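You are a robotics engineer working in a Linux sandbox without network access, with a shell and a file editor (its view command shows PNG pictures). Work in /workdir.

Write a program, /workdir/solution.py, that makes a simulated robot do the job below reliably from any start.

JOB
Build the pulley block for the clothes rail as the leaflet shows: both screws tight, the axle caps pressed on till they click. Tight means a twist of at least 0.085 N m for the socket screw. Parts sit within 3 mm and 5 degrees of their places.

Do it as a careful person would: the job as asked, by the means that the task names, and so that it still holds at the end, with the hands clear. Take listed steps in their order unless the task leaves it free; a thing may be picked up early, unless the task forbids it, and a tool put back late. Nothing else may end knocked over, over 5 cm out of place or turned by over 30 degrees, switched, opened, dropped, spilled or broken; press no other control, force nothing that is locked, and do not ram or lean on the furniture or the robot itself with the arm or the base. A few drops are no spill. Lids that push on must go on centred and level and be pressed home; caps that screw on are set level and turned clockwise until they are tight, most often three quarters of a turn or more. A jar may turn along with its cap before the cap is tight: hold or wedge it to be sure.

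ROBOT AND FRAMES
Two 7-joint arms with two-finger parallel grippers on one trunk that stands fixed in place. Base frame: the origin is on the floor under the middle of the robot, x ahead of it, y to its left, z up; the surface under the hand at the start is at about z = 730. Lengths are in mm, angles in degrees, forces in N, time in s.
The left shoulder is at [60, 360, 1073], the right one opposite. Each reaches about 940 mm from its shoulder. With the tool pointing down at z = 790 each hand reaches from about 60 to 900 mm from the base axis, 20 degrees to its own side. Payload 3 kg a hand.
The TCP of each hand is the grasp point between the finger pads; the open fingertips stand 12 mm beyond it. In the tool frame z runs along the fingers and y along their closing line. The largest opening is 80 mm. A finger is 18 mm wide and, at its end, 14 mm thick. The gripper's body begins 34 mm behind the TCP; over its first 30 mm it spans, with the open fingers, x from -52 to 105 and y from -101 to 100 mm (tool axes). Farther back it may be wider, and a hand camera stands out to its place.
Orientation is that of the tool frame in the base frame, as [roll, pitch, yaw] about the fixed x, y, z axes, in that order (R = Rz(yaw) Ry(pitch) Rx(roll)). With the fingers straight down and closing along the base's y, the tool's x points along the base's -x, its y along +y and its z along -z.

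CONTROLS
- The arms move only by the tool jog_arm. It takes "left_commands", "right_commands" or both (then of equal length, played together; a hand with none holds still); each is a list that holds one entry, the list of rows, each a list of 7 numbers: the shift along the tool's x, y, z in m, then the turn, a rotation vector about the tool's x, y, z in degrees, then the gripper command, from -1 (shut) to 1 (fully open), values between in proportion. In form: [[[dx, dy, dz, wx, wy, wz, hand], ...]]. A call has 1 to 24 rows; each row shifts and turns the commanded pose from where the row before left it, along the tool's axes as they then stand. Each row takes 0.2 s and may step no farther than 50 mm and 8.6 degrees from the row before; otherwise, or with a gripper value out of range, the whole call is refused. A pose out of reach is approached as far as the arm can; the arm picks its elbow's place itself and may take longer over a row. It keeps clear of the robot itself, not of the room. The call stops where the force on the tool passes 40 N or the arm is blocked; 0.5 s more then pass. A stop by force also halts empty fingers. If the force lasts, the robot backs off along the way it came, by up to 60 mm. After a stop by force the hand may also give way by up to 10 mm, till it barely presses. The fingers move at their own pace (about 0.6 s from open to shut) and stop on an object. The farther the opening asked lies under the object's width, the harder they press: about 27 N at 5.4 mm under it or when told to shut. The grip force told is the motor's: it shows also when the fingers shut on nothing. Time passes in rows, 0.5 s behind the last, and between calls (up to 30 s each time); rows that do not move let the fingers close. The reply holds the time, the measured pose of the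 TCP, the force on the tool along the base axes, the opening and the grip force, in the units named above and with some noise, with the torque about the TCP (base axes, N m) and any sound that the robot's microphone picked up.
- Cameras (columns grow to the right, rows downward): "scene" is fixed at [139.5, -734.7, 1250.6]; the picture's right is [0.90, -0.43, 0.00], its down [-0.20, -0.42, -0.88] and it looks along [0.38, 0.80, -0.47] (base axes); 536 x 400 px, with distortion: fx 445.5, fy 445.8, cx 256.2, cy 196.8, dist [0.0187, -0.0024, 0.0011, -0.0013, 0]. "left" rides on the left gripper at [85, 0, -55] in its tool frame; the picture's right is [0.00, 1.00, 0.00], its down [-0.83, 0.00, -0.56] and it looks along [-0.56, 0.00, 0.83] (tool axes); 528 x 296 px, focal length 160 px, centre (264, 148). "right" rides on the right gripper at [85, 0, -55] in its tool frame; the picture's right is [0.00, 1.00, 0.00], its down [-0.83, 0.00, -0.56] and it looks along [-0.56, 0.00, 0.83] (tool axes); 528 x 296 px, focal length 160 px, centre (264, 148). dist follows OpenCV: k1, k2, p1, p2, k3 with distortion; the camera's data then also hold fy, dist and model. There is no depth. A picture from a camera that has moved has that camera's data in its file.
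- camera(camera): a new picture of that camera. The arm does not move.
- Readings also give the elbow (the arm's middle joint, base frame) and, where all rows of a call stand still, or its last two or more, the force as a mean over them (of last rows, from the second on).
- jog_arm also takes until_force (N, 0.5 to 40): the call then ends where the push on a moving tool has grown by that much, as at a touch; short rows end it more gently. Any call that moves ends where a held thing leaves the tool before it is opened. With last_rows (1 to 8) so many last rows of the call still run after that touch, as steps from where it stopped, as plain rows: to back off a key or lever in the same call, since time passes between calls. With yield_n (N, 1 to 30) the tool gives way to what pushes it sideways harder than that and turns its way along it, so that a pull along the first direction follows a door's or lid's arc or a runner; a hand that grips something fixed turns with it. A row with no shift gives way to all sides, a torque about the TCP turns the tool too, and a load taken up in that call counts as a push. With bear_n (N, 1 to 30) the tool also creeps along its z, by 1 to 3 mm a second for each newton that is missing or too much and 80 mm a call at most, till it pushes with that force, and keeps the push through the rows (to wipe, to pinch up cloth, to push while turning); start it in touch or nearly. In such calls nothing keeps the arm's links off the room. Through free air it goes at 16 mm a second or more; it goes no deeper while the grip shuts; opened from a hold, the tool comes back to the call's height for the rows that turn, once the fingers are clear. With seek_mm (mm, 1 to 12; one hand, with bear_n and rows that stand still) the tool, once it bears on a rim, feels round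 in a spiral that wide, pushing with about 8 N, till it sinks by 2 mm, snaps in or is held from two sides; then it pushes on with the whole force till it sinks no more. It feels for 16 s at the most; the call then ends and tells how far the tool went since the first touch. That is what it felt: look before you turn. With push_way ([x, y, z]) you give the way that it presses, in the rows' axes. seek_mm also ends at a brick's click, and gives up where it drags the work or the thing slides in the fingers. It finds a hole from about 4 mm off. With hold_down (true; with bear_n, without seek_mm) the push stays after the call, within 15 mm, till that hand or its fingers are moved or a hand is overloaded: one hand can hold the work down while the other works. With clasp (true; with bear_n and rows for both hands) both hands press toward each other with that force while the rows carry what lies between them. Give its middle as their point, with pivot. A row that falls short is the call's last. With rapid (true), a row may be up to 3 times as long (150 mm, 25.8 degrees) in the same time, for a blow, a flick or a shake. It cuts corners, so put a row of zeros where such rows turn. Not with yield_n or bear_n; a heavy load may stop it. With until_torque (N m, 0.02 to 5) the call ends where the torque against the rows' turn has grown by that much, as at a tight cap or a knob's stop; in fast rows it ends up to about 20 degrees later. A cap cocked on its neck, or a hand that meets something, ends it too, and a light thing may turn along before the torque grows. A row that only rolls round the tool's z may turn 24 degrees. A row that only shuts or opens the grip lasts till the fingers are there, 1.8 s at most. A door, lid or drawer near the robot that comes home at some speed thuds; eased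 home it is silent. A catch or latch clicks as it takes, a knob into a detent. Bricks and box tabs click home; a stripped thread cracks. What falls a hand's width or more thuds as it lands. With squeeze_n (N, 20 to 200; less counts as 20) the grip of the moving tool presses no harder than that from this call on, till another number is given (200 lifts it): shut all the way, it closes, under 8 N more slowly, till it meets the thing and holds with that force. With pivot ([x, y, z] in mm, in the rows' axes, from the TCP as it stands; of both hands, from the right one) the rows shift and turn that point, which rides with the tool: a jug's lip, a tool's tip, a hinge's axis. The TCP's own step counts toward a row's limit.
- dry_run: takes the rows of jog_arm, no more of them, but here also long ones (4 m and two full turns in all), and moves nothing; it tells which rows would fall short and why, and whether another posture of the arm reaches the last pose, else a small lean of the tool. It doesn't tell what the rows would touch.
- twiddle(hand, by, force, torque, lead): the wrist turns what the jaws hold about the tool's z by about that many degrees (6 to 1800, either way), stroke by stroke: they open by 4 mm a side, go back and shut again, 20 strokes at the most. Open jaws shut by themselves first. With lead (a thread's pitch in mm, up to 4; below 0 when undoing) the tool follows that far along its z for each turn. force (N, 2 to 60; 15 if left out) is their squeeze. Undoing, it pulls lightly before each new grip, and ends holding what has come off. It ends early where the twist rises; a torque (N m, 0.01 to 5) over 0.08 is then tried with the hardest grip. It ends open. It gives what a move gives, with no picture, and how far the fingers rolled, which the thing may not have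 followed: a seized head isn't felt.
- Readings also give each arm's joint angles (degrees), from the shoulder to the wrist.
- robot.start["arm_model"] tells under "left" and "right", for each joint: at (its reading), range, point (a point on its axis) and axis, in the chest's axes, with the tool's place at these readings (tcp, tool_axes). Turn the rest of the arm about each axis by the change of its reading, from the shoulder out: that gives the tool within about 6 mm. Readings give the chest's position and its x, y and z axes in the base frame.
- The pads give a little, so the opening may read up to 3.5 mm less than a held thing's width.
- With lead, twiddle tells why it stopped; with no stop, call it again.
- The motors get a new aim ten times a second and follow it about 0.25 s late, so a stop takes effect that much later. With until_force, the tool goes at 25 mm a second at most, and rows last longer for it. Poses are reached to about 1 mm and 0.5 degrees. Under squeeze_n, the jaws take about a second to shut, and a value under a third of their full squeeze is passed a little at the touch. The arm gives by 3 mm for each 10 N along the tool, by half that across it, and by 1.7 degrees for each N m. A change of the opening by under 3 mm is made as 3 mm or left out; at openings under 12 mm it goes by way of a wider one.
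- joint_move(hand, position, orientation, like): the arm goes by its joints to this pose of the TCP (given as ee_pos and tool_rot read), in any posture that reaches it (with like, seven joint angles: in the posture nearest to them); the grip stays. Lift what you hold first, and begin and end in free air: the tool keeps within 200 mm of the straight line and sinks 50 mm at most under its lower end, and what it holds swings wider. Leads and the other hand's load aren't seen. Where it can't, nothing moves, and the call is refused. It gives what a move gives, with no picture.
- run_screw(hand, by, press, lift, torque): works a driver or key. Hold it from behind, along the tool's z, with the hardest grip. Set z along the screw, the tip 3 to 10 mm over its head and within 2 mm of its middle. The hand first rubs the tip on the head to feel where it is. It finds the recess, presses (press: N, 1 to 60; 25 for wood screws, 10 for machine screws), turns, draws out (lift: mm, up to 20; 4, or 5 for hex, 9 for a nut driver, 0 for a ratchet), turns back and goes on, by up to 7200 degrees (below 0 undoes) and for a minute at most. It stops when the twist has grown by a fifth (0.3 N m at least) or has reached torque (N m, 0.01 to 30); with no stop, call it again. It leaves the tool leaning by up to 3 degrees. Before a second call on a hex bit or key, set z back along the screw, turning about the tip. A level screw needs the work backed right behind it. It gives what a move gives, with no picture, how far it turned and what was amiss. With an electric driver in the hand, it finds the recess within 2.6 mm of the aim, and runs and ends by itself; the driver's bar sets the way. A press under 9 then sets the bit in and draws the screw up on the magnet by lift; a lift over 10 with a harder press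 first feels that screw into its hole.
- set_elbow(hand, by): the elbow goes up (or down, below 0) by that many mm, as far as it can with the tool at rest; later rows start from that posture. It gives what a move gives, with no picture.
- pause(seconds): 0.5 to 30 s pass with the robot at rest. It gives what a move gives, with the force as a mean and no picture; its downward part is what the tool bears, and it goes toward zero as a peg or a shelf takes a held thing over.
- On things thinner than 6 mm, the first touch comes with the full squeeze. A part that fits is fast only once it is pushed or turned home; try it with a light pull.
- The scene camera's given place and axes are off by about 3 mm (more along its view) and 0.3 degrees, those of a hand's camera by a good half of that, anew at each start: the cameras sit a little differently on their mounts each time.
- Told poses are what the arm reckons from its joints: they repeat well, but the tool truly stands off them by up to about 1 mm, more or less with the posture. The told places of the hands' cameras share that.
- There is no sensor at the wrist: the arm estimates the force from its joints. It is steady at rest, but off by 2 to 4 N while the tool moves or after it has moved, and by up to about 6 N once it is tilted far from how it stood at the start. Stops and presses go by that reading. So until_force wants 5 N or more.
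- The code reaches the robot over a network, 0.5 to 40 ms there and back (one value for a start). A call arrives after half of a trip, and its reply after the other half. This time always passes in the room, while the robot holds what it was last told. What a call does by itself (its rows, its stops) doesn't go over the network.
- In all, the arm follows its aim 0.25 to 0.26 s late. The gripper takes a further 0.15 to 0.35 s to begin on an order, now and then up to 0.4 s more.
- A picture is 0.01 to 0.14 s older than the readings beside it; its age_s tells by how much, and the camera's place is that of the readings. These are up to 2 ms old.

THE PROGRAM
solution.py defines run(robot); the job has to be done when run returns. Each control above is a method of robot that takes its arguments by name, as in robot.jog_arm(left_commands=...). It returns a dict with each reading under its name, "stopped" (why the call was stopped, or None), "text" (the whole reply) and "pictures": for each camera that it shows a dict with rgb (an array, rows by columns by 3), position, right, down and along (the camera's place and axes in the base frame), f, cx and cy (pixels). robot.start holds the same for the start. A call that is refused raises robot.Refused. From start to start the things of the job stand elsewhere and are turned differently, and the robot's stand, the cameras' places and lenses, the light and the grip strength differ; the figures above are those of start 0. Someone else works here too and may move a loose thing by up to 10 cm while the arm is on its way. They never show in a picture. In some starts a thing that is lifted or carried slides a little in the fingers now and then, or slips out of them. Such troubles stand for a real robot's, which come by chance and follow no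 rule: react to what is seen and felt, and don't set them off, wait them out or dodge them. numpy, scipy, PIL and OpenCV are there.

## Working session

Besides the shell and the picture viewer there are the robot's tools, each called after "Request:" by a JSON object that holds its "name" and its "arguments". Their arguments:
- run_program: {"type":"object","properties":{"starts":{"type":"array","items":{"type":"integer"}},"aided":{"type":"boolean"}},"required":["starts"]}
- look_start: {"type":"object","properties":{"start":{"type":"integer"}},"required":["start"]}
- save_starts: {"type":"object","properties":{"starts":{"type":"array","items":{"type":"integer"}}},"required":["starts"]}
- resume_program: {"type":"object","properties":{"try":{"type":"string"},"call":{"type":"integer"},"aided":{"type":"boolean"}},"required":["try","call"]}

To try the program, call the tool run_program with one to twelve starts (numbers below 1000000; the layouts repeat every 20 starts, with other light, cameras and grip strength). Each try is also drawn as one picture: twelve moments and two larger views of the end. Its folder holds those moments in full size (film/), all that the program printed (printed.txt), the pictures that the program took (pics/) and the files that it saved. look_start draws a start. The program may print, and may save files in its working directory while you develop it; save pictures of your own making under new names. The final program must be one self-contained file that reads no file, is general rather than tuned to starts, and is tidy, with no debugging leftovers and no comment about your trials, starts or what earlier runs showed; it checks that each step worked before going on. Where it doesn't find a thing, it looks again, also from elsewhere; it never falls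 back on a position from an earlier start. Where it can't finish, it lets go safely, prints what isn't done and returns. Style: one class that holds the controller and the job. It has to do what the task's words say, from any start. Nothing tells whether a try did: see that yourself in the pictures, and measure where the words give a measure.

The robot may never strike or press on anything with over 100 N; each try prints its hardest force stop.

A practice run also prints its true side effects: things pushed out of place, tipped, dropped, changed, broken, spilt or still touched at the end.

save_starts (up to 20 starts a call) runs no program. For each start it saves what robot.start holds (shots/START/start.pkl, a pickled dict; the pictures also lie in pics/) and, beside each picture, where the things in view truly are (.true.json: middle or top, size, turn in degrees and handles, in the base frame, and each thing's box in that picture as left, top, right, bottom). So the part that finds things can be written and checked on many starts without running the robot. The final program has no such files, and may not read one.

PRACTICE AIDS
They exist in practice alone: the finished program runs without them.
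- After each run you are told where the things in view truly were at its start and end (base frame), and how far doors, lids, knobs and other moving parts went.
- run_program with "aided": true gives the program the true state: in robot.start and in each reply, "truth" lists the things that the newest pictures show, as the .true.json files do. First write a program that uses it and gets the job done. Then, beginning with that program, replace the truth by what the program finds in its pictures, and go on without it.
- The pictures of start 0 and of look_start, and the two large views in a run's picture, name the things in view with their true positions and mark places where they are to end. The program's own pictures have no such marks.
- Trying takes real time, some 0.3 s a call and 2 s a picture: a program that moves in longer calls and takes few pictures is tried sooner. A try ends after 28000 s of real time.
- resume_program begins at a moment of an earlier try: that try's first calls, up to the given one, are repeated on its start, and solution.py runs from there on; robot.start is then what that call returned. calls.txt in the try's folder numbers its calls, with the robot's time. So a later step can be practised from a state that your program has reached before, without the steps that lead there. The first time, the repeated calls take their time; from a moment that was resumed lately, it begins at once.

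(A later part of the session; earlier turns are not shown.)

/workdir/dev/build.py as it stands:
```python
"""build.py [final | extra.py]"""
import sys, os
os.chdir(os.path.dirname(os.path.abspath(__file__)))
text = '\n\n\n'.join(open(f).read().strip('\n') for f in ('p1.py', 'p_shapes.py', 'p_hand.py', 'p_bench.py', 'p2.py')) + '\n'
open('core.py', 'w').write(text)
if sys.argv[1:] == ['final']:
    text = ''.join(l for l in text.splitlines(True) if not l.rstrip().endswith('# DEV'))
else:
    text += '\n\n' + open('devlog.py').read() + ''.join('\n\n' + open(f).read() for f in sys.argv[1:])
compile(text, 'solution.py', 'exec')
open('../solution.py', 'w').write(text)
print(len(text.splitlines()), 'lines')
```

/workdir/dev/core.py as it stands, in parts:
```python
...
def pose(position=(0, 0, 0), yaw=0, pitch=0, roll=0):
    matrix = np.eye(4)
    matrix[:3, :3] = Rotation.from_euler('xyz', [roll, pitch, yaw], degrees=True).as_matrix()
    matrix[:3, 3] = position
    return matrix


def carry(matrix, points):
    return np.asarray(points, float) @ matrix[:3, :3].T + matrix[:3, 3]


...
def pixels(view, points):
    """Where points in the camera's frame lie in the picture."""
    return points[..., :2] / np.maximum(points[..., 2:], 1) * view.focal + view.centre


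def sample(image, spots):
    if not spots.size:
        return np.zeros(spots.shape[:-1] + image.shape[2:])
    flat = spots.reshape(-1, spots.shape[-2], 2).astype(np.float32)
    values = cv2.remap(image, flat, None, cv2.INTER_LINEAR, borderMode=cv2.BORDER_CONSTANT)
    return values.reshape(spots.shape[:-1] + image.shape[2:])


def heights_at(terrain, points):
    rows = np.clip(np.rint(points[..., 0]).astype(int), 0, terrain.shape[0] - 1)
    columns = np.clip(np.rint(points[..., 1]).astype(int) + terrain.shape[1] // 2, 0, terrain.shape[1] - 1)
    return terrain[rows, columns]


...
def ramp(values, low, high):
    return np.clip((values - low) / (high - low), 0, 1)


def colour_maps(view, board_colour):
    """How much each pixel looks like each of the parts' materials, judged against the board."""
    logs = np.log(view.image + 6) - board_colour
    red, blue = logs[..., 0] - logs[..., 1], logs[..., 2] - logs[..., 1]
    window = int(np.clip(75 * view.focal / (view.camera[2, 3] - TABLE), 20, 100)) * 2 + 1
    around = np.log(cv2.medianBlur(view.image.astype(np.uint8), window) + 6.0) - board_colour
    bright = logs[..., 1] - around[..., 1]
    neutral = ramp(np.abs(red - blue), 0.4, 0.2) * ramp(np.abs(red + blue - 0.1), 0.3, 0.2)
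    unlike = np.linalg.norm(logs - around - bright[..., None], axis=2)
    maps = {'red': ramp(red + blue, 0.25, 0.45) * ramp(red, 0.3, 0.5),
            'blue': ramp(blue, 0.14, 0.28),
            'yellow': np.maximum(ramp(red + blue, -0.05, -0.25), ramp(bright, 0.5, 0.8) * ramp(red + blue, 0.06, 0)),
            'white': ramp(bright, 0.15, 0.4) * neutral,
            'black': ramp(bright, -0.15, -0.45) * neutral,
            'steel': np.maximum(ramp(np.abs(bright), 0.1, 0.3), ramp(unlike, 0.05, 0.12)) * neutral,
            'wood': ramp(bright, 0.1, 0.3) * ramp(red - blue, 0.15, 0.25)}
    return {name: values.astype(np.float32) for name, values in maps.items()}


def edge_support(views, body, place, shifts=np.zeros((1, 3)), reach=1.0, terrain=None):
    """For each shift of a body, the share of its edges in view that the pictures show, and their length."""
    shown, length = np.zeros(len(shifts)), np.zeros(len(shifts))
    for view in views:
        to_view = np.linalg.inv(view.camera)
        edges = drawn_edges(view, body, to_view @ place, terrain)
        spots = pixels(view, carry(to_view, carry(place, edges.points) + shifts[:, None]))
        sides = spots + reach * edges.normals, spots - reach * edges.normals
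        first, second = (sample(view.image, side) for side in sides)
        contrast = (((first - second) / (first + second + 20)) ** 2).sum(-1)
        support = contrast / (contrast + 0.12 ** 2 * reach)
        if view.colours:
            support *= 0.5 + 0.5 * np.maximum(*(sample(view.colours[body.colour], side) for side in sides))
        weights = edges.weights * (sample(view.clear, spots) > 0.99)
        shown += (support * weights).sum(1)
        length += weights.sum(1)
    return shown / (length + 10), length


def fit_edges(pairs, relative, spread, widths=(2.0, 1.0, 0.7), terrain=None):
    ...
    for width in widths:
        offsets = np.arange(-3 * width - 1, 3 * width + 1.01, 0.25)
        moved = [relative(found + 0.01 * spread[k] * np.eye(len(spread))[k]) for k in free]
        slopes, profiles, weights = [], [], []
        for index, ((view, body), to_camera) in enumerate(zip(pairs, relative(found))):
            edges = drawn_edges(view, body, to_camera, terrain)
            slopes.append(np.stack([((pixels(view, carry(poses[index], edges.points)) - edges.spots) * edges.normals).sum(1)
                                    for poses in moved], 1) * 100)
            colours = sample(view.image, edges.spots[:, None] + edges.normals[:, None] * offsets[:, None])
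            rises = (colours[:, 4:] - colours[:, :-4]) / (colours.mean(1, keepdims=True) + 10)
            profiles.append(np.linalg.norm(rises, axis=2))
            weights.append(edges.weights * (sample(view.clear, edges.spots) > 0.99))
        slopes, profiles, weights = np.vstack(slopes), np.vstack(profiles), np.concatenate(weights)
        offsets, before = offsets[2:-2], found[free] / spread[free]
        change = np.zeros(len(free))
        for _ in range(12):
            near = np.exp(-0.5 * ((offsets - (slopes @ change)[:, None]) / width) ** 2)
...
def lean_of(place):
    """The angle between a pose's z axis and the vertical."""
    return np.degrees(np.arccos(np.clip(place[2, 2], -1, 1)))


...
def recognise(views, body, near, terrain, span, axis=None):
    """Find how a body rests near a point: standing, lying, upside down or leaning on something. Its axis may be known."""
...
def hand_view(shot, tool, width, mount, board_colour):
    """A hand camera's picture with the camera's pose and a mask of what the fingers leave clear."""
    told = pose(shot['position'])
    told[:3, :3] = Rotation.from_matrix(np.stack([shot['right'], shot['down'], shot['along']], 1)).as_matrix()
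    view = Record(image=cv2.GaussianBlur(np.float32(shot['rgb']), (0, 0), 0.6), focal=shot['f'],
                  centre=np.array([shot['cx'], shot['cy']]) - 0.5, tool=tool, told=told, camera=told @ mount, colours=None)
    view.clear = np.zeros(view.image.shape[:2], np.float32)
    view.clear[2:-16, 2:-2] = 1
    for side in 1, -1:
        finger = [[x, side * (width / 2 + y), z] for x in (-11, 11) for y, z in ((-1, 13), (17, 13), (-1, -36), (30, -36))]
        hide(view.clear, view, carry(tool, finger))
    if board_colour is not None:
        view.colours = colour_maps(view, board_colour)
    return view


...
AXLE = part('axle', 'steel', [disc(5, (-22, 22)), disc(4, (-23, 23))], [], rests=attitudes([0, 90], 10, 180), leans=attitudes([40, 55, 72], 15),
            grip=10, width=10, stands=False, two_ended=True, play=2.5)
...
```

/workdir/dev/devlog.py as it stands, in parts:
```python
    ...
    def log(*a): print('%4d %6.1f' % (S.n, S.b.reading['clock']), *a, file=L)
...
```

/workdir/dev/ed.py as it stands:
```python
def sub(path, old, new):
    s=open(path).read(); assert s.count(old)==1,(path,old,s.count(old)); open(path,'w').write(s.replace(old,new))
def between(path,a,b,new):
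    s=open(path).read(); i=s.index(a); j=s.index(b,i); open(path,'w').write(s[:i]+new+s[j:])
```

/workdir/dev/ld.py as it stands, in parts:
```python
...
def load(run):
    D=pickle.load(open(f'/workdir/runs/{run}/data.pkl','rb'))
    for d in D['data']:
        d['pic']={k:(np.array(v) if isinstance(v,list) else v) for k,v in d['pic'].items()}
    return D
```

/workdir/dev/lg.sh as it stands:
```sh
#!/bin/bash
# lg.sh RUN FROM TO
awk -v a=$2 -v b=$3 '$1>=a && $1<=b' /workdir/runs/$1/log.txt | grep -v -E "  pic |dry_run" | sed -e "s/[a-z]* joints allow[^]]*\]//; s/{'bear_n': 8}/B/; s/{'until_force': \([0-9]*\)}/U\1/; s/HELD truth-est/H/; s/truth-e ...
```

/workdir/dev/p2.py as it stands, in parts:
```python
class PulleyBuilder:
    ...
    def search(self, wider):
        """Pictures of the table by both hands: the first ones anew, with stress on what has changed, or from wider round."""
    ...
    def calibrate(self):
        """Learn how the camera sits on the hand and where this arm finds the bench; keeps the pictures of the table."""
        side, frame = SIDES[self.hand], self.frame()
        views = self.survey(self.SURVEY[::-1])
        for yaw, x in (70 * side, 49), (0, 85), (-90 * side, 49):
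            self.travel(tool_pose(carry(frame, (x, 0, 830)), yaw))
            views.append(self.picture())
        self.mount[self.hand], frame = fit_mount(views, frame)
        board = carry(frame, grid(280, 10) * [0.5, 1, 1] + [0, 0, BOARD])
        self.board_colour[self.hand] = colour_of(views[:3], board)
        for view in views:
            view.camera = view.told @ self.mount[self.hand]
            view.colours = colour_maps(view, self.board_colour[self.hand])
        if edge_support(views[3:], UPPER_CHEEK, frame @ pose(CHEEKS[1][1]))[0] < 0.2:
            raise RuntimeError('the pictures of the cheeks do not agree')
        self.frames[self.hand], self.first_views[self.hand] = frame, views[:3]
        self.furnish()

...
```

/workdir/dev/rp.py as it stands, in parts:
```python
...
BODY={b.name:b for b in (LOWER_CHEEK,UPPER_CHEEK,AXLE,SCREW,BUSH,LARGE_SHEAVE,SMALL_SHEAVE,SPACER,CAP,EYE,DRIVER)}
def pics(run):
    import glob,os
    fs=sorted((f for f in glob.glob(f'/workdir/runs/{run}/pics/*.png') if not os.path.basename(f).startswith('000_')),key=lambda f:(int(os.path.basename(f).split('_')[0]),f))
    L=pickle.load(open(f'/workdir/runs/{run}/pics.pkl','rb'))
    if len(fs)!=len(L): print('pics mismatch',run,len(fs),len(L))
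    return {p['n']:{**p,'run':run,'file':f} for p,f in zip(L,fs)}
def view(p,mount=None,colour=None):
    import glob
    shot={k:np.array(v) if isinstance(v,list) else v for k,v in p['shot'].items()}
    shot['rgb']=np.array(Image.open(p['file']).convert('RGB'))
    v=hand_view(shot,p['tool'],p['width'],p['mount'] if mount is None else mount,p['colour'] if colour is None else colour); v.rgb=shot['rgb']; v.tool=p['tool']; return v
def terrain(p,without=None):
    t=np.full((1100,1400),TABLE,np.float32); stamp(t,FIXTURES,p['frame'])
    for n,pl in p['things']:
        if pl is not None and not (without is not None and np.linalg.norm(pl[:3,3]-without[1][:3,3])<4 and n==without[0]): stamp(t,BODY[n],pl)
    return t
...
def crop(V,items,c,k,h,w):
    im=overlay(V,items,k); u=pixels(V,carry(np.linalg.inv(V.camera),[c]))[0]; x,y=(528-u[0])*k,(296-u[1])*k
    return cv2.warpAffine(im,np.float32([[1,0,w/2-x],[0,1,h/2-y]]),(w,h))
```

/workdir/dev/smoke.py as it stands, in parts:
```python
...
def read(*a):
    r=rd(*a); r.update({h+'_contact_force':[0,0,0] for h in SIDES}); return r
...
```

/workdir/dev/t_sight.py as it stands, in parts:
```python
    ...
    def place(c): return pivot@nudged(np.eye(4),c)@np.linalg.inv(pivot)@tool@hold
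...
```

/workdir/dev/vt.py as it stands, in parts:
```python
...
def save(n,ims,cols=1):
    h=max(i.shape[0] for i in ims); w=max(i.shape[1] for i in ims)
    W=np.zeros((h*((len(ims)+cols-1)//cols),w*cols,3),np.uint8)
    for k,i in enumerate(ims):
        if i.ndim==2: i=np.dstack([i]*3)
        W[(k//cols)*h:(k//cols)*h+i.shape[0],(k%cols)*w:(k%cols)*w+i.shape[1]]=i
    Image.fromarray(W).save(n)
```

View /tmp/ly.png

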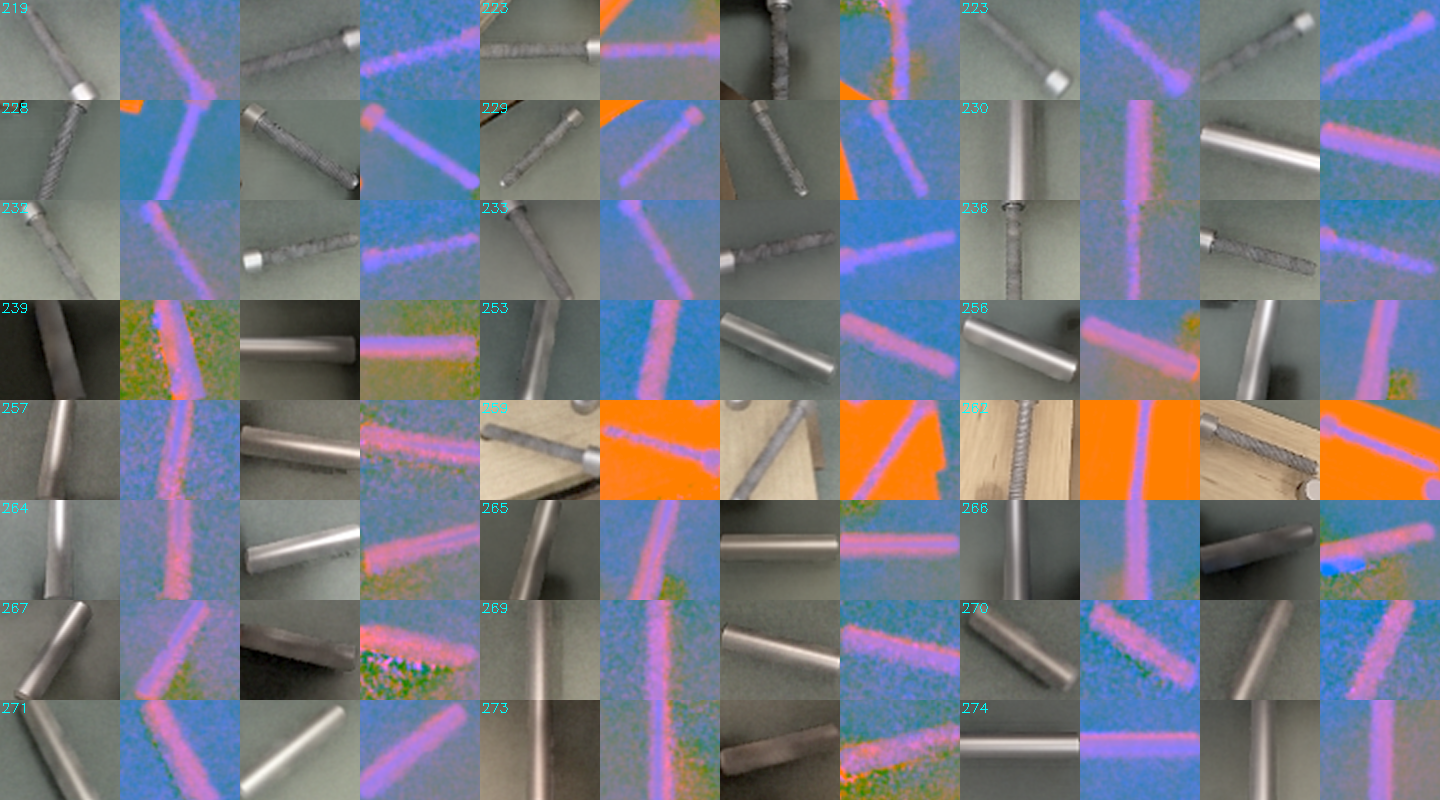

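```bash
cd /workdir/dev; cat > t_lying.py <<'E'
from rp import *
import sys, copy
from multiprocessing import Pool
D=pickle.load(open('/tmp/lying.pkl','rb'))
def tinted(v,colour,kind):
    logs=np.log(v.image+6)-colour; red,blue=logs[...,0]-logs[...,1],logs[...,2]-logs[...,1]
    if kind=='plain': return v.image
    s,lo,hi,gain,br=kind
    red,blue=(cv2.GaussianBlur(np.float32(c),(0,0),s) for c in (red,blue))
    like=ramp(red+blue,lo,hi)*ramp(np.abs(red-blue),0.4,0.2)*ramp(red+blue,0.45,0.3)
    return np.float32(np.dstack([60*np.exp(gain*like),60*((v.image[...,1]+6)/80)**br,0*like+60]))
def one(a):
    o,kind=a; V=[view(o['pa']),view(o['pb'])]; body=BODY[o['name']]
    for v in V: v.image=tinted(v,o['pa']['colour'],kind)
    ter=terrain({**o['pa'],'things':[(n,p) for n,p in o['pa']['things'] if p is None or n!=o['name'] or lean_of(p)<5 and p[2,3]>766]})
    f=recognise(V,body,o['look'],ter,10); ax=pose(yaw=o['yaw']+90)[:3,0]; e=f.middle-o['c']
    return abs(e@np.cross(ax,[0,0,1])),abs(e@ax),np.degrees(np.arccos(min(1,abs(f.place[:3,2]@ax)))),f.share,f.merit,o['name']=='axle'
if __name__=='__main__':
    with Pool(2) as pool:
        for kind in eval(sys.argv[1]):
            R=np.array(pool.map(one,[(o,kind) for o in D[::2]]))
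            for nm,m in ('axle',R[:,5]>0),('screw',R[:,5]==0):
                r=R[m]; np.set_printoptions(precision=2)
                print(kind,nm,len(r),'across',np.percentile(r[:,0],[50,80,95]),'along',np.percentile(r[:,1],[50,80,95]),'angle',np.percentile(r[:,2],[50,80,95]),'share',np.percentile(r[:,3],[5,20,50]),flush=True)
E
OMP_NUM_THREADS=1 timeout 570 python3 t_lying.py "['plain',(0.7,0.0,0.14,1.0,0.0),(0.7,0.0,0.14,1.0,0.4),(0.7,0.02,0.1,0.7,0.4)]"
```

```text
plain axle 57 across [2.84 5.09 7.04] along [0.64 1.15 2.12] angle [ 1.71  7.84 10.26] share [0.33 0.38 0.46]
plain screw 50 across [0.8  1.87 3.95] along [0.95 1.58 4.92] angle [ 5.33 13.54 14.81] share [0.28 0.36 0.46]
(0.7, 0.0, 0.14, 1.0, 0.0) axle 57 across [0.8  1.43 9.81] along [0.75 1.31 2.24] angle [ 0.56  1.59 13.59] share [0.25 0.42 0.5 ]
(0.7, 0.0, 0.14, 1.0, 0.0) screw 50 across [0.66 1.4  2.24] along [0.82 1.29 1.85] angle [ 5.2  13.54 14.68] share [0.43 0.46 0.51]
(0.7, 0.0, 0.14, 1.0, 0.4) axle 57 across [0.79 1.44 3.73] along [0.7  1.35 2.23] angle [0.48 1.12 3.11] share [0.28 0.45 0.52]
(0.7, 0.0, 0.14, 1.0, 0.4) screw 50 across [0.65 1.33 2.24] along [0.82 1.26 2.02] angle [ 5.22 13.51 14.39] share [0.45 0.5  0.53]
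(0.7, 0.02, 0.1, 0.7, 0.4) axle 57 across [0.76 1.3  3.85] along [0.7  1.26 2.22] angle [0.44 0.88 2.02] share [0.27 0.45 0.51]
(0.7, 0.02, 0.1, 0.7, 0.4) screw 50 across [0.59 1.17 2.1 ] along [0.77 1.3  1.96] angle [ 4.97 13.4  13.84] share [0.42 0.49 0.53]
```

```bash
cd /workdir/dev; cat > /tmp/e.py <<'E'
from ed import *
sub('p1.py', '''def edge_support(views, body''', '''def image_for(view, body, place):
    """The picture in which to look for a body's edges. Lying steel is told by its hue, as its highlight would pass for an edge."""
    return view.sheen if view.colours and body.colour == 'steel' and 30 < lean_of(place) < 150 else view.image


def edge_support(views, body''')
sub('p1.py', "first, second = (sample(view.image, side) for side in sides)", "first, second = (sample(image_for(view, body, place), side) for side in sides)")
sub('p1.py', "colours = sample(view.image, edges.spots[:, None] + edges.normals[:, None] * offsets[:, None])",
 "colours = sample(image_for(view, body, view.camera @ to_camera), edges.spots[:, None] + edges.normals[:, None] * offsets[:, None])")
sub('p1.py', '''def colour_maps(view, board_colour):
    """How much each pixel looks like each of the parts' materials, judged against the board."""''', '''def judge_colours(view, board_colour):
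    """Note in a view how much each pixel looks like each of the parts' materials, judged against the board."""''')
sub('p1.py', '''    return {name: values.astype(np.float32) for name, values in maps.items()}
''', '''    view.colours = {name: values.astype(np.float32) for name, values in maps.items()}
    purple, warm = (cv2.GaussianBlur(hue, (0, 0), 0.7) for hue in (red + blue, red - blue))
    steely = ramp(purple, 0.02, 0.1) * ramp(purple, 0.45, 0.3) * ramp(np.abs(warm), 0.4, 0.2)
    view.sheen = np.float32(60 * np.exp(np.dstack([0.7 * steely, 0.4 * (logs[..., 1] - np.log(80))])))
''')
sub('p1.py', "view.colours = colour_maps(view, board_colour)", "judge_colours(view, board_colour)")
sub('p2.py', "view.colours = colour_maps(view, self.board_colour[self.hand])", "judge_colours(view, self.board_colour[self.hand])")
E
PYTHONPATH=. python3 /tmp/e.py; python3 build.py; cat > mk_neg.py <<'E'
from rp import *
import glob,os
out=[]
for d in sorted(glob.glob('/workdir/runs/03[0134]_*')):
    run=os.path.basename(d); P=pics(run); ns=sorted(P); seen=[]
    for a,b in zip(ns,ns[1:]):
        pa,pb=P[a],P[b]
        if b-a>3 or pa['held'] or pb['held'] or pa['hand']!=pb['hand'] or pa['colour'] is None: continue
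        look=[carry(p['tool'],(35,0,30+AXLE.radius)) for p in (pa,pb)]
        if np.linalg.norm((look[0]-look[1])[:2])>1: continue
        rods=[t for t in pa['truth']+pb['truth'] if t['name'] in('axle','socket screw') and np.linalg.norm((np.array(t['centre'])-look[0])[:2])<(45 if 20<t['tilt']<160 else 12)]
        key=tuple(np.round(look[0][:2]/15))
        if any(20<t['tilt']<160 for t in rods) or key in seen: continue
        seen.append(key); out.append(dict(run=run,pa=pa,pb=pb,look=look[0],up=rods[0] if rods else None))
pickle.dump(out,open('/tmp/neg.pkl','wb')); print(len(out),sum(o['up'] is not None for o in out))
E
python3 mk_neg.py; cat > t_neg.py <<'E'
import core
from rp import *
import sys
from multiprocessing import Pool
N=pickle.load(open('/tmp/neg.pkl','rb')); D=pickle.load(open('/tmp/lying.pkl','rb'))
real=core.image_for
def one(a):
    o,plain=a; core.image_for=(lambda v,b,p:v.image) if plain else real
    V=[view(o['pa']),view(o['pb'])]; name=o.get('name') or (o['up']['name'] if o['up'] else ['axle','socket screw'][o['pa']['n']%2]); body=BODY[name]
    th=[(n,p) for n,p in o['pa']['things'] if p is None or n!=name or lean_of(p)<5 and p[2,3]>766 and np.linalg.norm((p[:3,3]-o['look'])[:2])>12]
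    ter=terrain({**o['pa'],'things':th}); look=o['look'].copy()
    if 'c' not in o: look[2]=heights_at(ter,look)+8
    f=recognise(V,body,look,ter,10)
    return f.share,f.merit,lean_of(f.place),name=='axle',np.linalg.norm(f.middle-o['c']) if 'c' in o else 0
if __name__=='__main__':
    np.set_printoptions(precision=2); res={}
    with Pool(2) as pool:
        for plain in eval(sys.argv[1]):
            for nm,S in ('neg',[o for o in N if not o['up']][::2]),('up',[o for o in N if o['up']][::4]),('pos',D[1::2]):
                R=np.array(pool.map(one,[(o,plain) for o in S])); res[plain,nm]=R; ly=(R[:,2]>30)&(R[:,2]<150)
                print(plain,nm,len(R),'lying %d'%ly.sum(),'share',np.percentile(R[ly,0],[5,25,50,75,90,97]),'merit',np.percentile(R[ly,1],[5,25,50,75,90,97]),'certain',[(s,int(((R[:,0]>s)&(R[:,1]>1.4)&ly).sum())) for s in (.35,.42,.46)], 'off>3:',int((R[:,4]>3).sum()),flush=True)
    pickle.dump(res,open('/tmp/negres.pkl','wb'))
E
OMP_NUM_THREADS=1 timeout 570 python3 t_neg.py "[1,0]"
```

```text
1586 lines
967 187
1 neg 390 lying 373 share [0.2  0.28 0.34 0.41 0.48 0.52] merit [-1.5  -0.31  0.59  1.62  2.43  3.14] certain [(0.35, 113), (0.42, 85), (0.46, 47)] off>3: 0
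1 up 47 lying 38 share [0.34 0.35 0.37 0.44 0.46 0.48] merit [0.4  0.56 0.98 1.66 2.36 2.76] certain [(0.35, 13), (0.42, 11), (0.46, 5)] off>3: 0
1 pos 106 lying 106 share [0.32 0.4  0.46 0.53 0.65 0.73] merit [0.28 1.78 2.77 4.2  6.16 7.77] certain [(0.35, 89), (0.42, 64), (0.46, 51)] off>3: 43
```

```bash
cd /workdir/dev; OMP_NUM_THREADS=1 timeout 575 python3 t_neg.py "[0]"
```

```text
0 neg 390 lying 173 share [0.15 0.2  0.25 0.3  0.36 0.41] merit [-2.24 -1.23 -0.59  0.02  0.65  1.2 ] certain [(0.35, 4), (0.42, 3), (0.46, 1)] off>3: 0
0 up 47 lying 17 share [0.2  0.23 0.25 0.31 0.32 0.38] merit [-1.38 -0.88 -0.34  0.06  0.32  0.8 ] certain [(0.35, 0), (0.42, 0), (0.46, 0)] off>3: 0
0 pos 106 lying 100 share [0.42 0.49 0.53 0.57 0.59 0.61] merit [2.25 3.48 4.15 4.79 5.27 5.45] certain [(0.35, 99), (0.42, 95), (0.46, 87)] off>3: 11
```

```bash
cd /workdir/dev; cat > v_bad.py <<'E'
from rp import *
res=pickle.load(open('/tmp/negres.pkl','rb')); D=pickle.load(open('/tmp/lying.pkl','rb'))[1::2]; R=res[0,'pos']; Nn=res[0,'neg']
up=(Nn[:,2]<30)|(Nn[:,2]>150); np.set_printoptions(precision=2)
print('upright neg',np.percentile(Nn[up,0],[50,75,90,97]),((Nn[:,0]>.42)&(Nn[:,1]>1.4)&up).sum())
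ims=[]
for o,r in zip(D,R):
    if r[4]>3 or r[0]<.42:
        row=[]
        for p in o['pa'],o['pb']:
            v=view(p); a=crop(v,[],o['c'],1.5,100,120)
            v.rgb=np.uint8(np.clip(np.dstack([(v.sheen[...,0]-60)*4]*3),0,255)); row+=[a,crop(v,[],o['c'],1.5,100,120)]
        im=np.hstack(row); cv2.putText(im,'%s %s sh%.2f m%.1f l%.0f e%.0f'%(o['run'][-3:],o['name'][:4],*r[[0,1,2,4]]),(1,12),0,.45,(0,255,255),1); ims.append(im)
ims+=[ims[0]*0]*(-len(ims)%3)
Image.fromarray(np.vstack([np.hstack(ims[i:i+3]) for i in range(0,len(ims),3)])).save('/tmp/ly.png')
E
python3 v_bad.py
```

```text
upright neg [0.24 0.29 0.35 0.39] 3
```

View /tmp/ly.png

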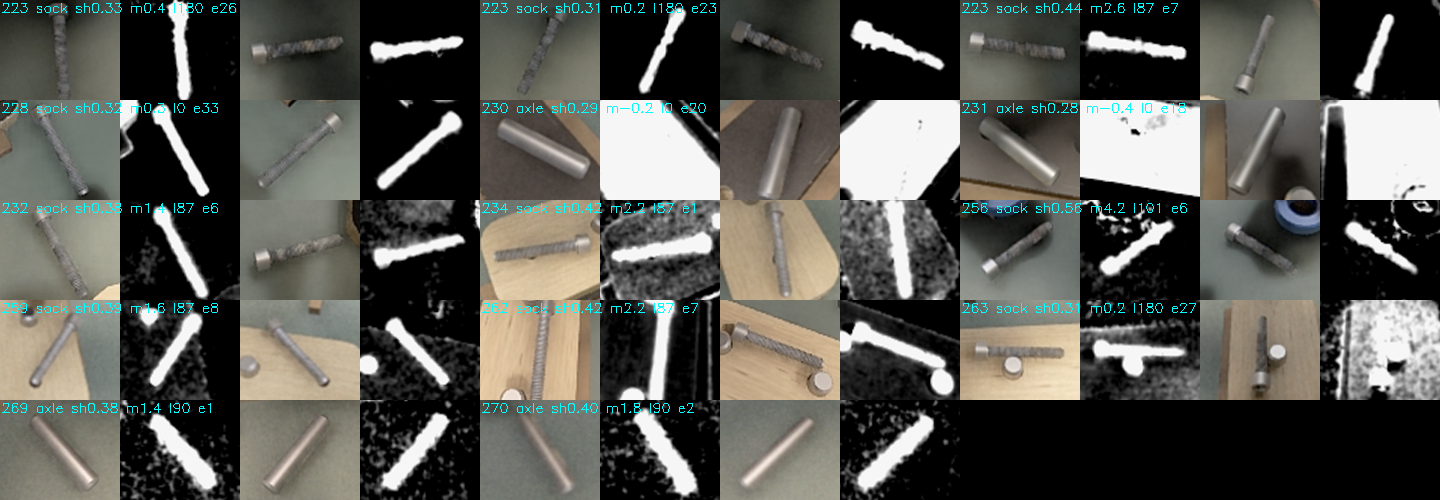

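```bash
cd /workdir/dev; cat > /tmp/e.py <<'E'
from ed import *
sub('p1.py', '''    view.sheen = np.float32(60 * np.exp(np.dstack([0.7 * steely, 0.4 * (logs[..., 1] - np.log(80))])))
''', '''    on_grey = cv2.GaussianBlur(cv2.medianBlur(np.uint8(255 * steely), 41) / 255, (0, 0), 4)
    view.sheen = np.float32(60 * np.exp(np.dstack([0.7 * steely, (0.4 + 1.1 * on_grey) * bright])))
''')
E
PYTHONPATH=. python3 /tmp/e.py; python3 build.py; sed -i "s/('neg',\[o for o in N if not o\['up'\]\]\[::2\])/('neg',[o for o in N if not o['up']][::4])/; s/D\[1::2\]/D/" t_neg.py; sed -i 's/\[1::2\]; R=/; R=/' v_bad.py; OMP_NUM_THREADS=1 timeout 540 python3 t_neg.py "[0]"; python3 v_bad.py
```

```text
1587 lines
0 neg 195 lying 111 share [0.16 0.22 0.28 0.36 0.44 0.48] merit [-2.03 -0.86 -0.19  0.99  1.73  2.24] certain [(0.35, 16), (0.42, 12), (0.46, 7)] off>3: 0
0 up 47 lying 23 share [0.21 0.23 0.26 0.3  0.34 0.38] merit [-1.3  -0.79 -0.38 -0.02  0.52  0.87] certain [(0.35, 0), (0.42, 0), (0.46, 0)] off>3: 0
0 pos 213 lying 210 share [0.4  0.49 0.53 0.56 0.59 0.62] merit [1.85 3.45 4.2  4.74 5.28 5.7 ] certain [(0.35, 205), (0.42, 198), (0.46, 177)] off>3: 17
upright neg [0.24 0.28 0.31 0.36] 1
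```

View /tmp/ly.png

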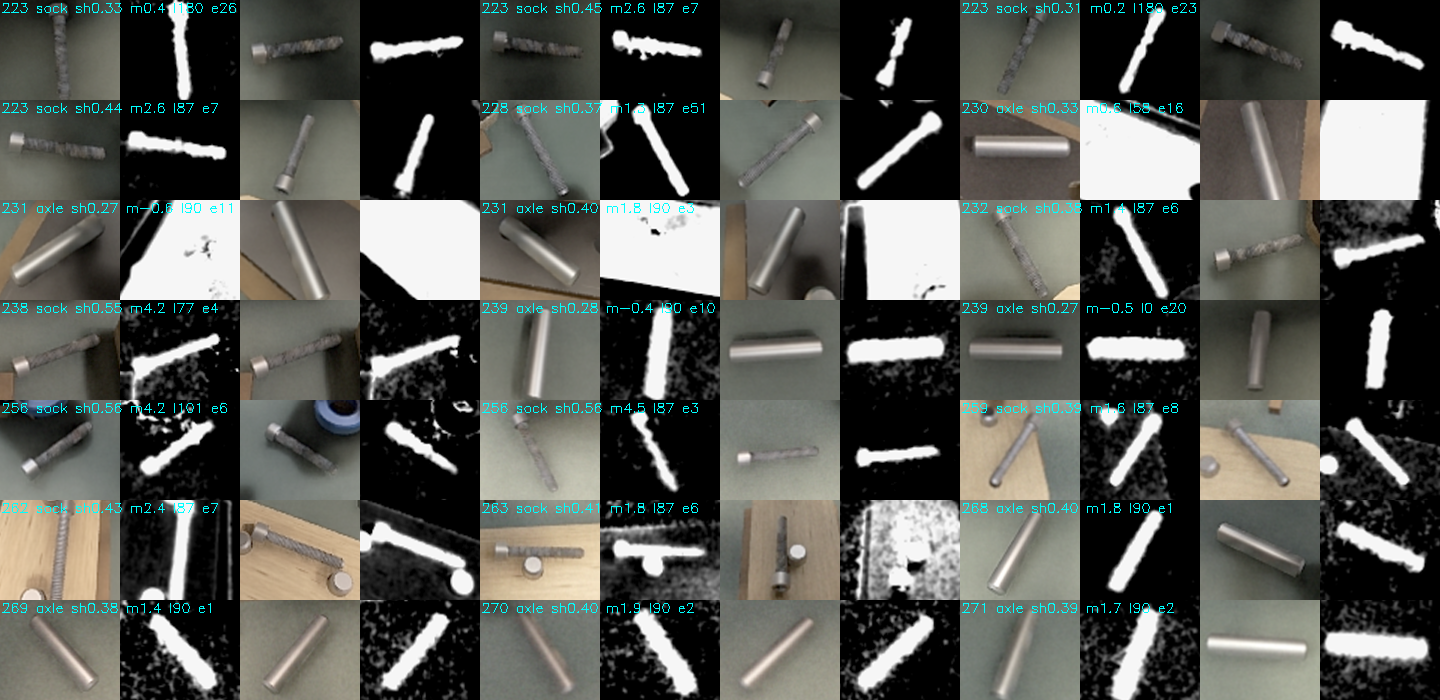

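```bash
cd /workdir/dev; cat > t_hue.py <<'E'
from rp import *
D=pickle.load(open('/tmp/lying.pkl','rb')); S={'axle':[],'socket screw':[],'cheek':[],'wood':[],'board':[]}
for o in D:
  for p in o['pa'],o['pb']:
    v=view(p); logs=np.log(v.image+6)-p['colour']; red,blue=logs[...,0]-logs[...,1],logs[...,2]-logs[...,1]
    H=np.float32(np.dstack([red+blue,red-blue,logs[...,1]])); inv=np.linalg.inv(v.camera)
    def at(P):
        sp=pixels(v,carry(inv,P)); ok=sample(v.clear,sp)>.99
        return np.median(sample(H,sp)[ok],0) if ok.sum()>2 else None
    ax=pose(yaw=o['yaw']+90)[:3,0]; a=at(o['c']+np.outer(np.linspace(-12,12,9),ax))
    if a is not None: S[o['name']].append(a)
    up=[pl for n,pl in p['things'] if n=='upper cheek'][0]
    if np.linalg.norm(carry(np.linalg.inv(p['frame']),o['c'])[:2])<70 and o['name']=='axle':
        c=at(carry(p['frame'],[(x,y,754) for x in(-20,20) for y in range(-70,50,12)]))
        if c is not None and a is not None: S['cheek'].append(c); print(o['run'][-3:],np.round(a*100),np.round(c*100),o['c'][2])
np.set_printoptions(precision=2)
for k,v in S.items():
    if v: print(k,len(v),np.percentile(v,[3,25,50,75,97],axis=0).T)
E
python3 t_hue.py | tail -42
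```

```text
230 [ 18.  -5. 496.] [ 16.  10. 411.] 759.0
230 [ 15.  -0. 489.] [ 17.  11. 410.] 759.0
230 [ 16.  -1. 466.] [ 17.  13. 399.] 759.0
230 [ 16.   1. 483.] [ 17.  12. 411.] 759.0
231 [ 15.   2. 495.] [ 16.   5. 415.] 759.0
231 [ 16.  -3. 526.] [ 16.   8. 437.] 759.0
231 [ 16.  -2. 513.] [ 16.  10. 426.] 759.0
231 [ 16.  -1. 475.] [ 16.   0. 430.] 759.0
231 [ 16.  -1. 465.] [ 16.  -2. 439.] 759.0
231 [ 15.   4. 438.] [ 17.   9. 401.] 759.0
axle 222 [[ 0.11  0.14  0.15  0.16  0.17]
 [-0.13 -0.05 -0.01  0.02  0.06]
 [ 3.76  4.5   4.91  5.1   5.37]]
socket screw 204 [[ 0.07  0.12  0.14  0.15  0.17]
 [-0.13 -0.1  -0.06 -0.02  0.12]
 [ 3.62  4.17  4.42  4.58  4.78]]
cheek 10 [[ 0.16  0.16  0.16  0.17  0.17]
 [-0.01  0.06  0.1   0.11  0.12]
 [ 4.    4.1   4.13  4.29  4.39]]
```

```bash
cd /workdir; cat > /tmp/g.py <<'E'
import glob,re,numpy as np,collections
rows=[]
for d in sorted(glob.glob('/workdir/runs/03[0134]_*')):
    L=open(d+'/log.txt').read().split('\n')
    for i,l in enumerate(L):
        if re.search(r'TAKE \w+ (axle|socket screw) +$',l):
            blk=L[i+1:i+40]; k=next((k for k,x in enumerate(blk) if re.search('ways|SNAG',x)),None)
            if k is None: continue
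            c=[x for x in blk[:k] if 'confirm' in x]; j=[x for x in blk[:k] if 'jog' in x]
            if not c or not j: continue
            m=re.search(r'lean (\d+).*truth-est \[([^\]]*)\] tilt (\d+)',c[-1])
            if not m or not 30<int(m[3])<150 or np.linalg.norm(np.array(m[2].split(),float))>10 or 'no longer' in blk[k]: continue
            jj=j[-2] if 'SNAG' in blk[k] and 'closed' in blk[k] else j[-1]
            g=re.search(r'\[([^\]]*)\] \[([^\]]*)\] F \[([^\]]*)\].* w ([\d.]+)',jj)
            nxt=next((x for x in blk[k+1:]+L[i+40:i+120] if re.search('SNAG| FIND| CHECK',x)),'')
            res='SNAG '+blk[k].split('Error')[1][:32] if 'SNAG' in blk[k] else nxt.split('Error')[1][:32] if 'SNAG' in nxt else 'ok'
            rows.append((l.split()[-1][:5],round(float(g[2].split()[1])/5)*5,float(g[1].split()[2]),float(g[4]),res,d[-3:],l.split()[0],m[3]))
rows.sort()
for k,grp in __import__('itertools').groupby(rows,key=lambda r:r[:2]):
    grp=list(grp); print(k,'ok w:',[r[3] for r in grp if r[4]=='ok'],'z',sorted({round(r[2]) for r in grp}),[r[3:] for r in grp if r[4]!='ok'])
E
python3 /tmp/g.py | cut -c1-420
```

```text
Traceback (most recent call last):
  File "/tmp/g.py", line 16, in <module>
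    res='SNAG '+blk[k].split('Error')[1][:32] if 'SNAG' in blk[k] else nxt.split('Error')[1][:32] if 'SNAG' in nxt else 'ok'
                                                                       ~~~~~~~~~~~~~~~~~~^^^
IndexError: list index out of range
```

```bash
cd /workdir; sed -i "s/.split('Error')\[1\]\[:32\]/.split('SNAG')[1][15:47]/g" /tmp/g.py; python3 /tmp/g.py | cut -c1-460
```

```text
('axle', -35) ok w: [] z [758] [(8.6, "und no way there; nothing moved'", '268', '496', '90')]
('axle', -30) ok w: [8.7, 8.6, 8.8, 8.4, 8.4, 8.7] z [757, 758, 759, 770] [(8.7, "und no way there; nothing moved'", '266', '98', '90'), (8.9, "und no way there; nothing moved'", '239', '92', '90')]
('axle', -25) ok w: [8.5, 8.7, 8.6, 8.8, 8.6, 8.4, 8.6, 8.6, 8.5, 8.5, 8.8] z [757, 758, 759, 770] [(8.6, 'the axle slipped from the finger', '271', '49', '90')]
('axle', -20) ok w: [8.8, 8.6, 8.8, 8.6, 8.6, 8.7, 8.6, 8.8, 8.4, 8.8, 8.5, 8.7, 8.8, 8.8, 8.3] z [757, 758, 759] [(8.6, 'the axle slipped from the finger', '268', '483', '90')]
('axle', -5) ok w: [8.6, 8.6] z [756, 769] [(8.6, 'the axle does not come to stand ', '239', '748', '90')]
('axle', 0) ok w: [8.8, 8.6, 8.9, 8.6, 8.7, 8.6, 8.9, 8.9, 8.5, 8.6, 8.5, 8.6, 8.6, 8.7, 8.6, 8.6, 8.6, 8.6, 8.6, 8.8, 8.7] z [754, 755, 756, 766] []
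('axle', 5) ok w: [8.6, 8.6, 8.6] z [755, 756] [(8.6, 'the axle does not come to stand ', '239', '314', '90')]
('axle', 15) ok w: [8.7] z [756, 757] [(8.8, 'the axle slipped from the finger', '257', '67', '80')]
('axle', 50) ok w: [8.8, 8.9, 8.4] z [757, 758, 769] []
('screw', -30) ok w: [8.7] z [758] []
('screw', -25) ok w: [8.8, 8.3, 8.6, 8.6, 8.7, 8.7, 8.8, 8.6, 8.3] z [757, 758] [(9.0, 'the socket screw does not come t', '229', '471', '87'), (8.7, 'the socket screw does not come t', '228', '432', '86'), (8.3, 'the socket screw slipped from th', '223', '639', '87')]
('screw', -10) ok w: [] z [762] [(0.0, 'SNAG the fingers closed to 0 mm on th', '223', '453', '87')]
('screw', -5) ok w: [3.4, 8.8, 3.4, 8.8, 8.7, 8.8, 3.5, 8.4, 3.5, 8.9, 3.5] z [755, 756, 798] [(8.6, 'the socket screw does not come t', '232', '391', '87')]
('screw', 0) ok w: [8.8, 3.1, 3.4, 8.6, 8.4, 3.3, 3.2, 8.7, 3.1, 3.4] z [755, 797] []
('screw', 5) ok w: [3.2, 8.8, 8.8, 3.2, 8.3, 8.6, 8.7, 8.7, 8.7, 8.6] z [755, 756, 757, 797, 798] []
('screw', 15) ok w: [8.9] z [799] []
('screw', 20) ok w: [8.3] z [800] []
('screw', 45) ok w: [8.9, 8.7, 8.8, 8.4] z [758, 759] []
('screw', 55) ok w: [8.5] z [799] []
```

```bash
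cd /workdir; dev/lg.sh 034_start266 98 112 190; echo; dev/lg.sh 034_start268 496 520 190; echo; grep -h -B4 "did not get through" runs/034_start2{65,69,70,71,73,74,75}/log.txt | grep -E "jog" | sed -E 's/ F \[[^]]*\] Mz [-0-9.]+//' | cut -c1-200 | head -40
```

```text
 98 177.6 recognise 2 axle [362.6 238.5 747.3] moved lean 90 share 0.48 merit 3.2 [(90, 3.2), (90, 3.0), (90, 2.9)] T [2.4 -0.5 -0.3] tilt 90 yaw -6
 98 177.6 TAKE left axle 
 100 181.9 l 14 [367.7 256.5 789. ] [-105.5 -30.1 0. ] F [0.3, -0.8, -0.3] w 22.0 
 101 181.9 confirm 1 axle [361.9 238.8 747.4] moved [-0.7 0.4 0.1] lean 90 share 0.48 merit 1.8 T [3.1 -0.8 -0.4] tilt 90 yaw -6
 101 181.9 confirm 3 axle [362.5 238.5 747.5] moved [-0.1 0.1 0.2] lean 90 share 0.49 merit 3.9 T [2.5 -0.5 -0.5] tilt 90 yaw -6
 102 184.1 l 8 U7 [367.2 255.9 757.5] [-105.5 -30. 0. ] F [0.9, 0.6, 1.9] w 22.0 
 103 185.4 l 2 [367.2 255.9 757.4] [-105.5 -30. 0. ] F [0.9, 0.8, 1.8] w 8.7 
 103 185.4 ways 54 ('cost 53', ([-105.6, -30. , 0. ]), ([-105., 60., 0.]), 'lean 0')
 103 185.4 INSERT left 
 103 185.4 SIGHT left 
 104 186.3 l 2 [367.1 256.1 792.4] [-105.4 -30. 0. ] F [-1.0, 0.6, -0.6] w 8.7 H [-0.3 0.3 -0.3] tilt 90 yaw -16 
 105 188.7 l 18 [405.8 203.7 817.1] [-105.2 15.9 0.8] F [-0.1, 0.6, -0.5] w 8.7 H [0.3 0.5 -0.1] tilt 136 yaw 13 left hand out of reach, approached as far as the arm can: row 9 (row 9: joint
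 106 189.4 l 3 [405.3 204.9 824.4] [-105. 15.7 1.4] F [1.2, -0.3, 1.0] w 8.7 H [-0.3 0.4 0.5] tilt 136 yaw 13 left hand out of reach, approached as far as the arm can: row 1 (row 1: joint 5,
 107 189.4 SNAG Refused('it found no way there; nothing moved')
 107 189.4 FIT left axle (-80, 166, 769)
 107 189.4 SET_DOWN left 
 108 190.2 l 24 [404. 200.4 824.9] [-102.5 14.2 2.1] F [-0.6, 0.7, -0.1] w 8.7 H [-0.4 0.5 -0.1] tilt 134 yaw 14 left hand out of reach, approached as far as the arm can: row 1 (row 1: joint
 109 191.0 l 1 [404. 200.6 825. ] [-102.5 14.2 2.1] F [-0.6, 0.7, 0.0] w 8.7 H [0.6 0.3 -0.2] tilt 134 yaw 14 
 110 191.7 l 3 [403.8 202.2 832.1] [-102.3 14. 2.6] F [0.4, -0.1, 0.3] w 8.7 H [-0.3 0.8 -0.3] tilt 134 yaw 14 left hand out of reach, approached as far as the arm can: row 1 (row 1: joint 5
 111 191.7 SNAG Refused('it found no way there; nothing moved')
 111 191.7 FIT left axle (-80, 166, 769)
 111 191.7 SET_DOWN left 
 112 194.4 l 10 [367.6 257.1 788.9] [-96.6 -29.8 0.2] F [0.4, -1.4, -0.5] w 8.7 H [-0.6 0.8 -0.7] tilt 90 yaw -7 

 496 869.8 recognise 2 axle [381.2 147.2 747.2] moved lean 90 share 0.61 merit 5.6 [(90, 5.6), (90, 4.0), (90, 3.8)] T [0.8 -1.2 -0.2] tilt 90 yaw 117
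 496 869.8 TAKE left axle 
 498 874.7 l 15 [363.6 138.4 797.9] [27.3 -35.2 0.1] F [0.6, 1.4, 0.8] w 21.1 
 499 874.7 confirm 1 axle [381.5 145.2 747.2] moved [0.3 -2. -0. ] lean 90 share 0.57 merit 2.7 T [0.5 0.8 -0.2] tilt 90 yaw 117
 499 874.7 confirm 3 axle [382.1 145.7 746.8] moved [0.9 -1.5 -0.4] lean 90 share 0.62 merit 6.5 T [-0.1 0.3 0.2] tilt 90 yaw 117
 500 875.6 l 1 [365.2 137.6 798.2] [27.3 -35.2 0.1] F [0.6, 1.5, 0.5] w 21.1 
 501 878.3 l 11 U7 [364.8 136.7 757.2] [27.3 -35.2 0.1] F [-1.4, 1.9, 1.2] w 21.1 
 502 879.6 l 2 [364.7 136.9 757.5] [27.6 -34.9 0.2] F [-1.1, 2.7, 1.1] w 8.6 
 502 879.6 ways 54 ('cost 66', ([27.6, -35. , 0. ]), ([-15., 55., -0.]), 'lean 0')
 502 879.6 INSERT left 
 502 879.6 SIGHT left 
 503 880.5 l 2 [364.9 138.1 798.3] [27.5 -34.9 0.2] F [0.5, 3.3, 0.1] w 8.6 H [-0.2 -0.2 0. ] tilt 90 yaw 118 
 504 882.1 l 20 [385.8 143.6 806.5] [17.5 -13.8 -0.1] F [-0.5, 1.7, -0.9] w 8.6 H [-0.6 0.1 -0.9] tilt 111 yaw 104 left hand out of reach, approached as far as the arm can: row 5 (row 5: joi
 505 883.2 l 3 [386.1 143.3 886.7] [17.6 -13.7 -0. ] F [-1.6, 0.7, 0.7] w 8.6 H [0.1 0.3 -1. ] tilt 111 yaw 104 
 506 883.2 SNAG Refused('it found no way there; nothing moved')
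 506 883.2 FIT left axle (0, 25, 769)
 506 883.2 SET_DOWN left 
 507 885.6 l 24 [410.4 178.9 851.7] [-21.9 -21.2 1.1] F [-0.6, 0.1, 0.0] w 8.6 H [0.1 -0.1 -1.1] tilt 104 yaw 66 left hand out of reach, approached as far as the arm can: row 8 (row 8: joint
 508 886.7 l 3 [409.8 178.8 919.1] [-21.9 -21.4 1.3] F [0.2, -1.5, 0.3] w 8.6 H [-0.3 -0. -0.5] tilt 103 yaw 66 left hand out of reach, approached as far as the arm can: row 3 (row 3: joint 
 509 886.7 SNAG Refused('it found no way there; nothing moved')
 509 886.7 FIT left axle (0, 25, 769)
 509 886.7 SET_DOWN left 
 510 887.6 l 20 [409.6 178.7 919.3] [-22.5 -21.7 1.6] F [1.4, -1.4, 0.5] w 8.6 H [-0.2 0.2 -0.8] tilt 103 yaw 66 left hand out of reach, approached as far as the arm can: row 1 (row 1: joint
 511 888.8 l 3 [410.1 179.7 999.5] [-22.6 -21.7 1.7] F [-2.2, -0.3, -0.9] w 8.6 H [0.3 -0.8 -0. ] tilt 103 yaw 66 
 512 888.8 SNAG Refused('it found no way there; nothing moved')
 512 888.8 FIT left axle (0, 25, 769)
 512 888.8 SET_DOWN left 
 513 892.0 l 15 [424.1 249.4 804.8] [-85.6 -33.3 0. ] F [1.7, -3.3, 1.0] w 8.6 H [-0.6 -0.3 -0.9] tilt 92 yaw 4 left hand out of reach, approached as far as the arm can: row 12 (row 12: join
 514 893.3 l 16 U6 [423.1 249.1 795.2] [-87. -33.7 0.7] F [-0.3, -2.6, -0.3] w 8.6 H [-0.3 -0.9 -0.5] tilt 91 yaw 4 left hand out of reach, approached as far as the arm can: row 4 (row 4: jo
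 515 894.6 l 2 [423.1 249.1 795.2] [-87. -33.7 0.7] F [-0.2, -2.7, 0.1] w 18.6 
 515 894.6 FIND left axle
 516 895.5 l 1 [421.5 247.4 814.1] [-86.7 -33.1 1.2] F [-1.7, -2.0, 0.9] w 18.6 
 517 896.2 l 8 [421.5 247.5 814. ] [-86.7 -33.1 1.1] F [-1.7, -2.0, 0.8] w 18.6 left hand out of reach, approached as far as the arm can: row 1 (row 1: joint 6, 7 at its end (1 is at the sho
 518 896.9 l 3 [420.1 246.1 831.3] [-86.5 -33. 1.7] F [-0.2, -2.9, 0.7] w 18.6 left hand out of reach, approached as far as the arm can: row 1 (row 1: joint 6, 7 at its end (1 is at the sho
 519 896.9 joint_move {'stopped': None, 'clock': 902.9, 'left_ee_pos': [419.8, 219.3, 1050.0], 'left_tool_rot': [179.9, 0.0, 179.7], 'left_contact_force': [-0.2, 0.5, 0.1], 'left_moment': [-
 519 902.9 SNAG RuntimeError('the left hand did not get through')
 520 905.5 l 10 [328.7 450.1 998.9] [0.2 -0. -0. ] F [-0.4, 1.2, 0.0] w 18.6 
 520 905.5 END cpu 107
```

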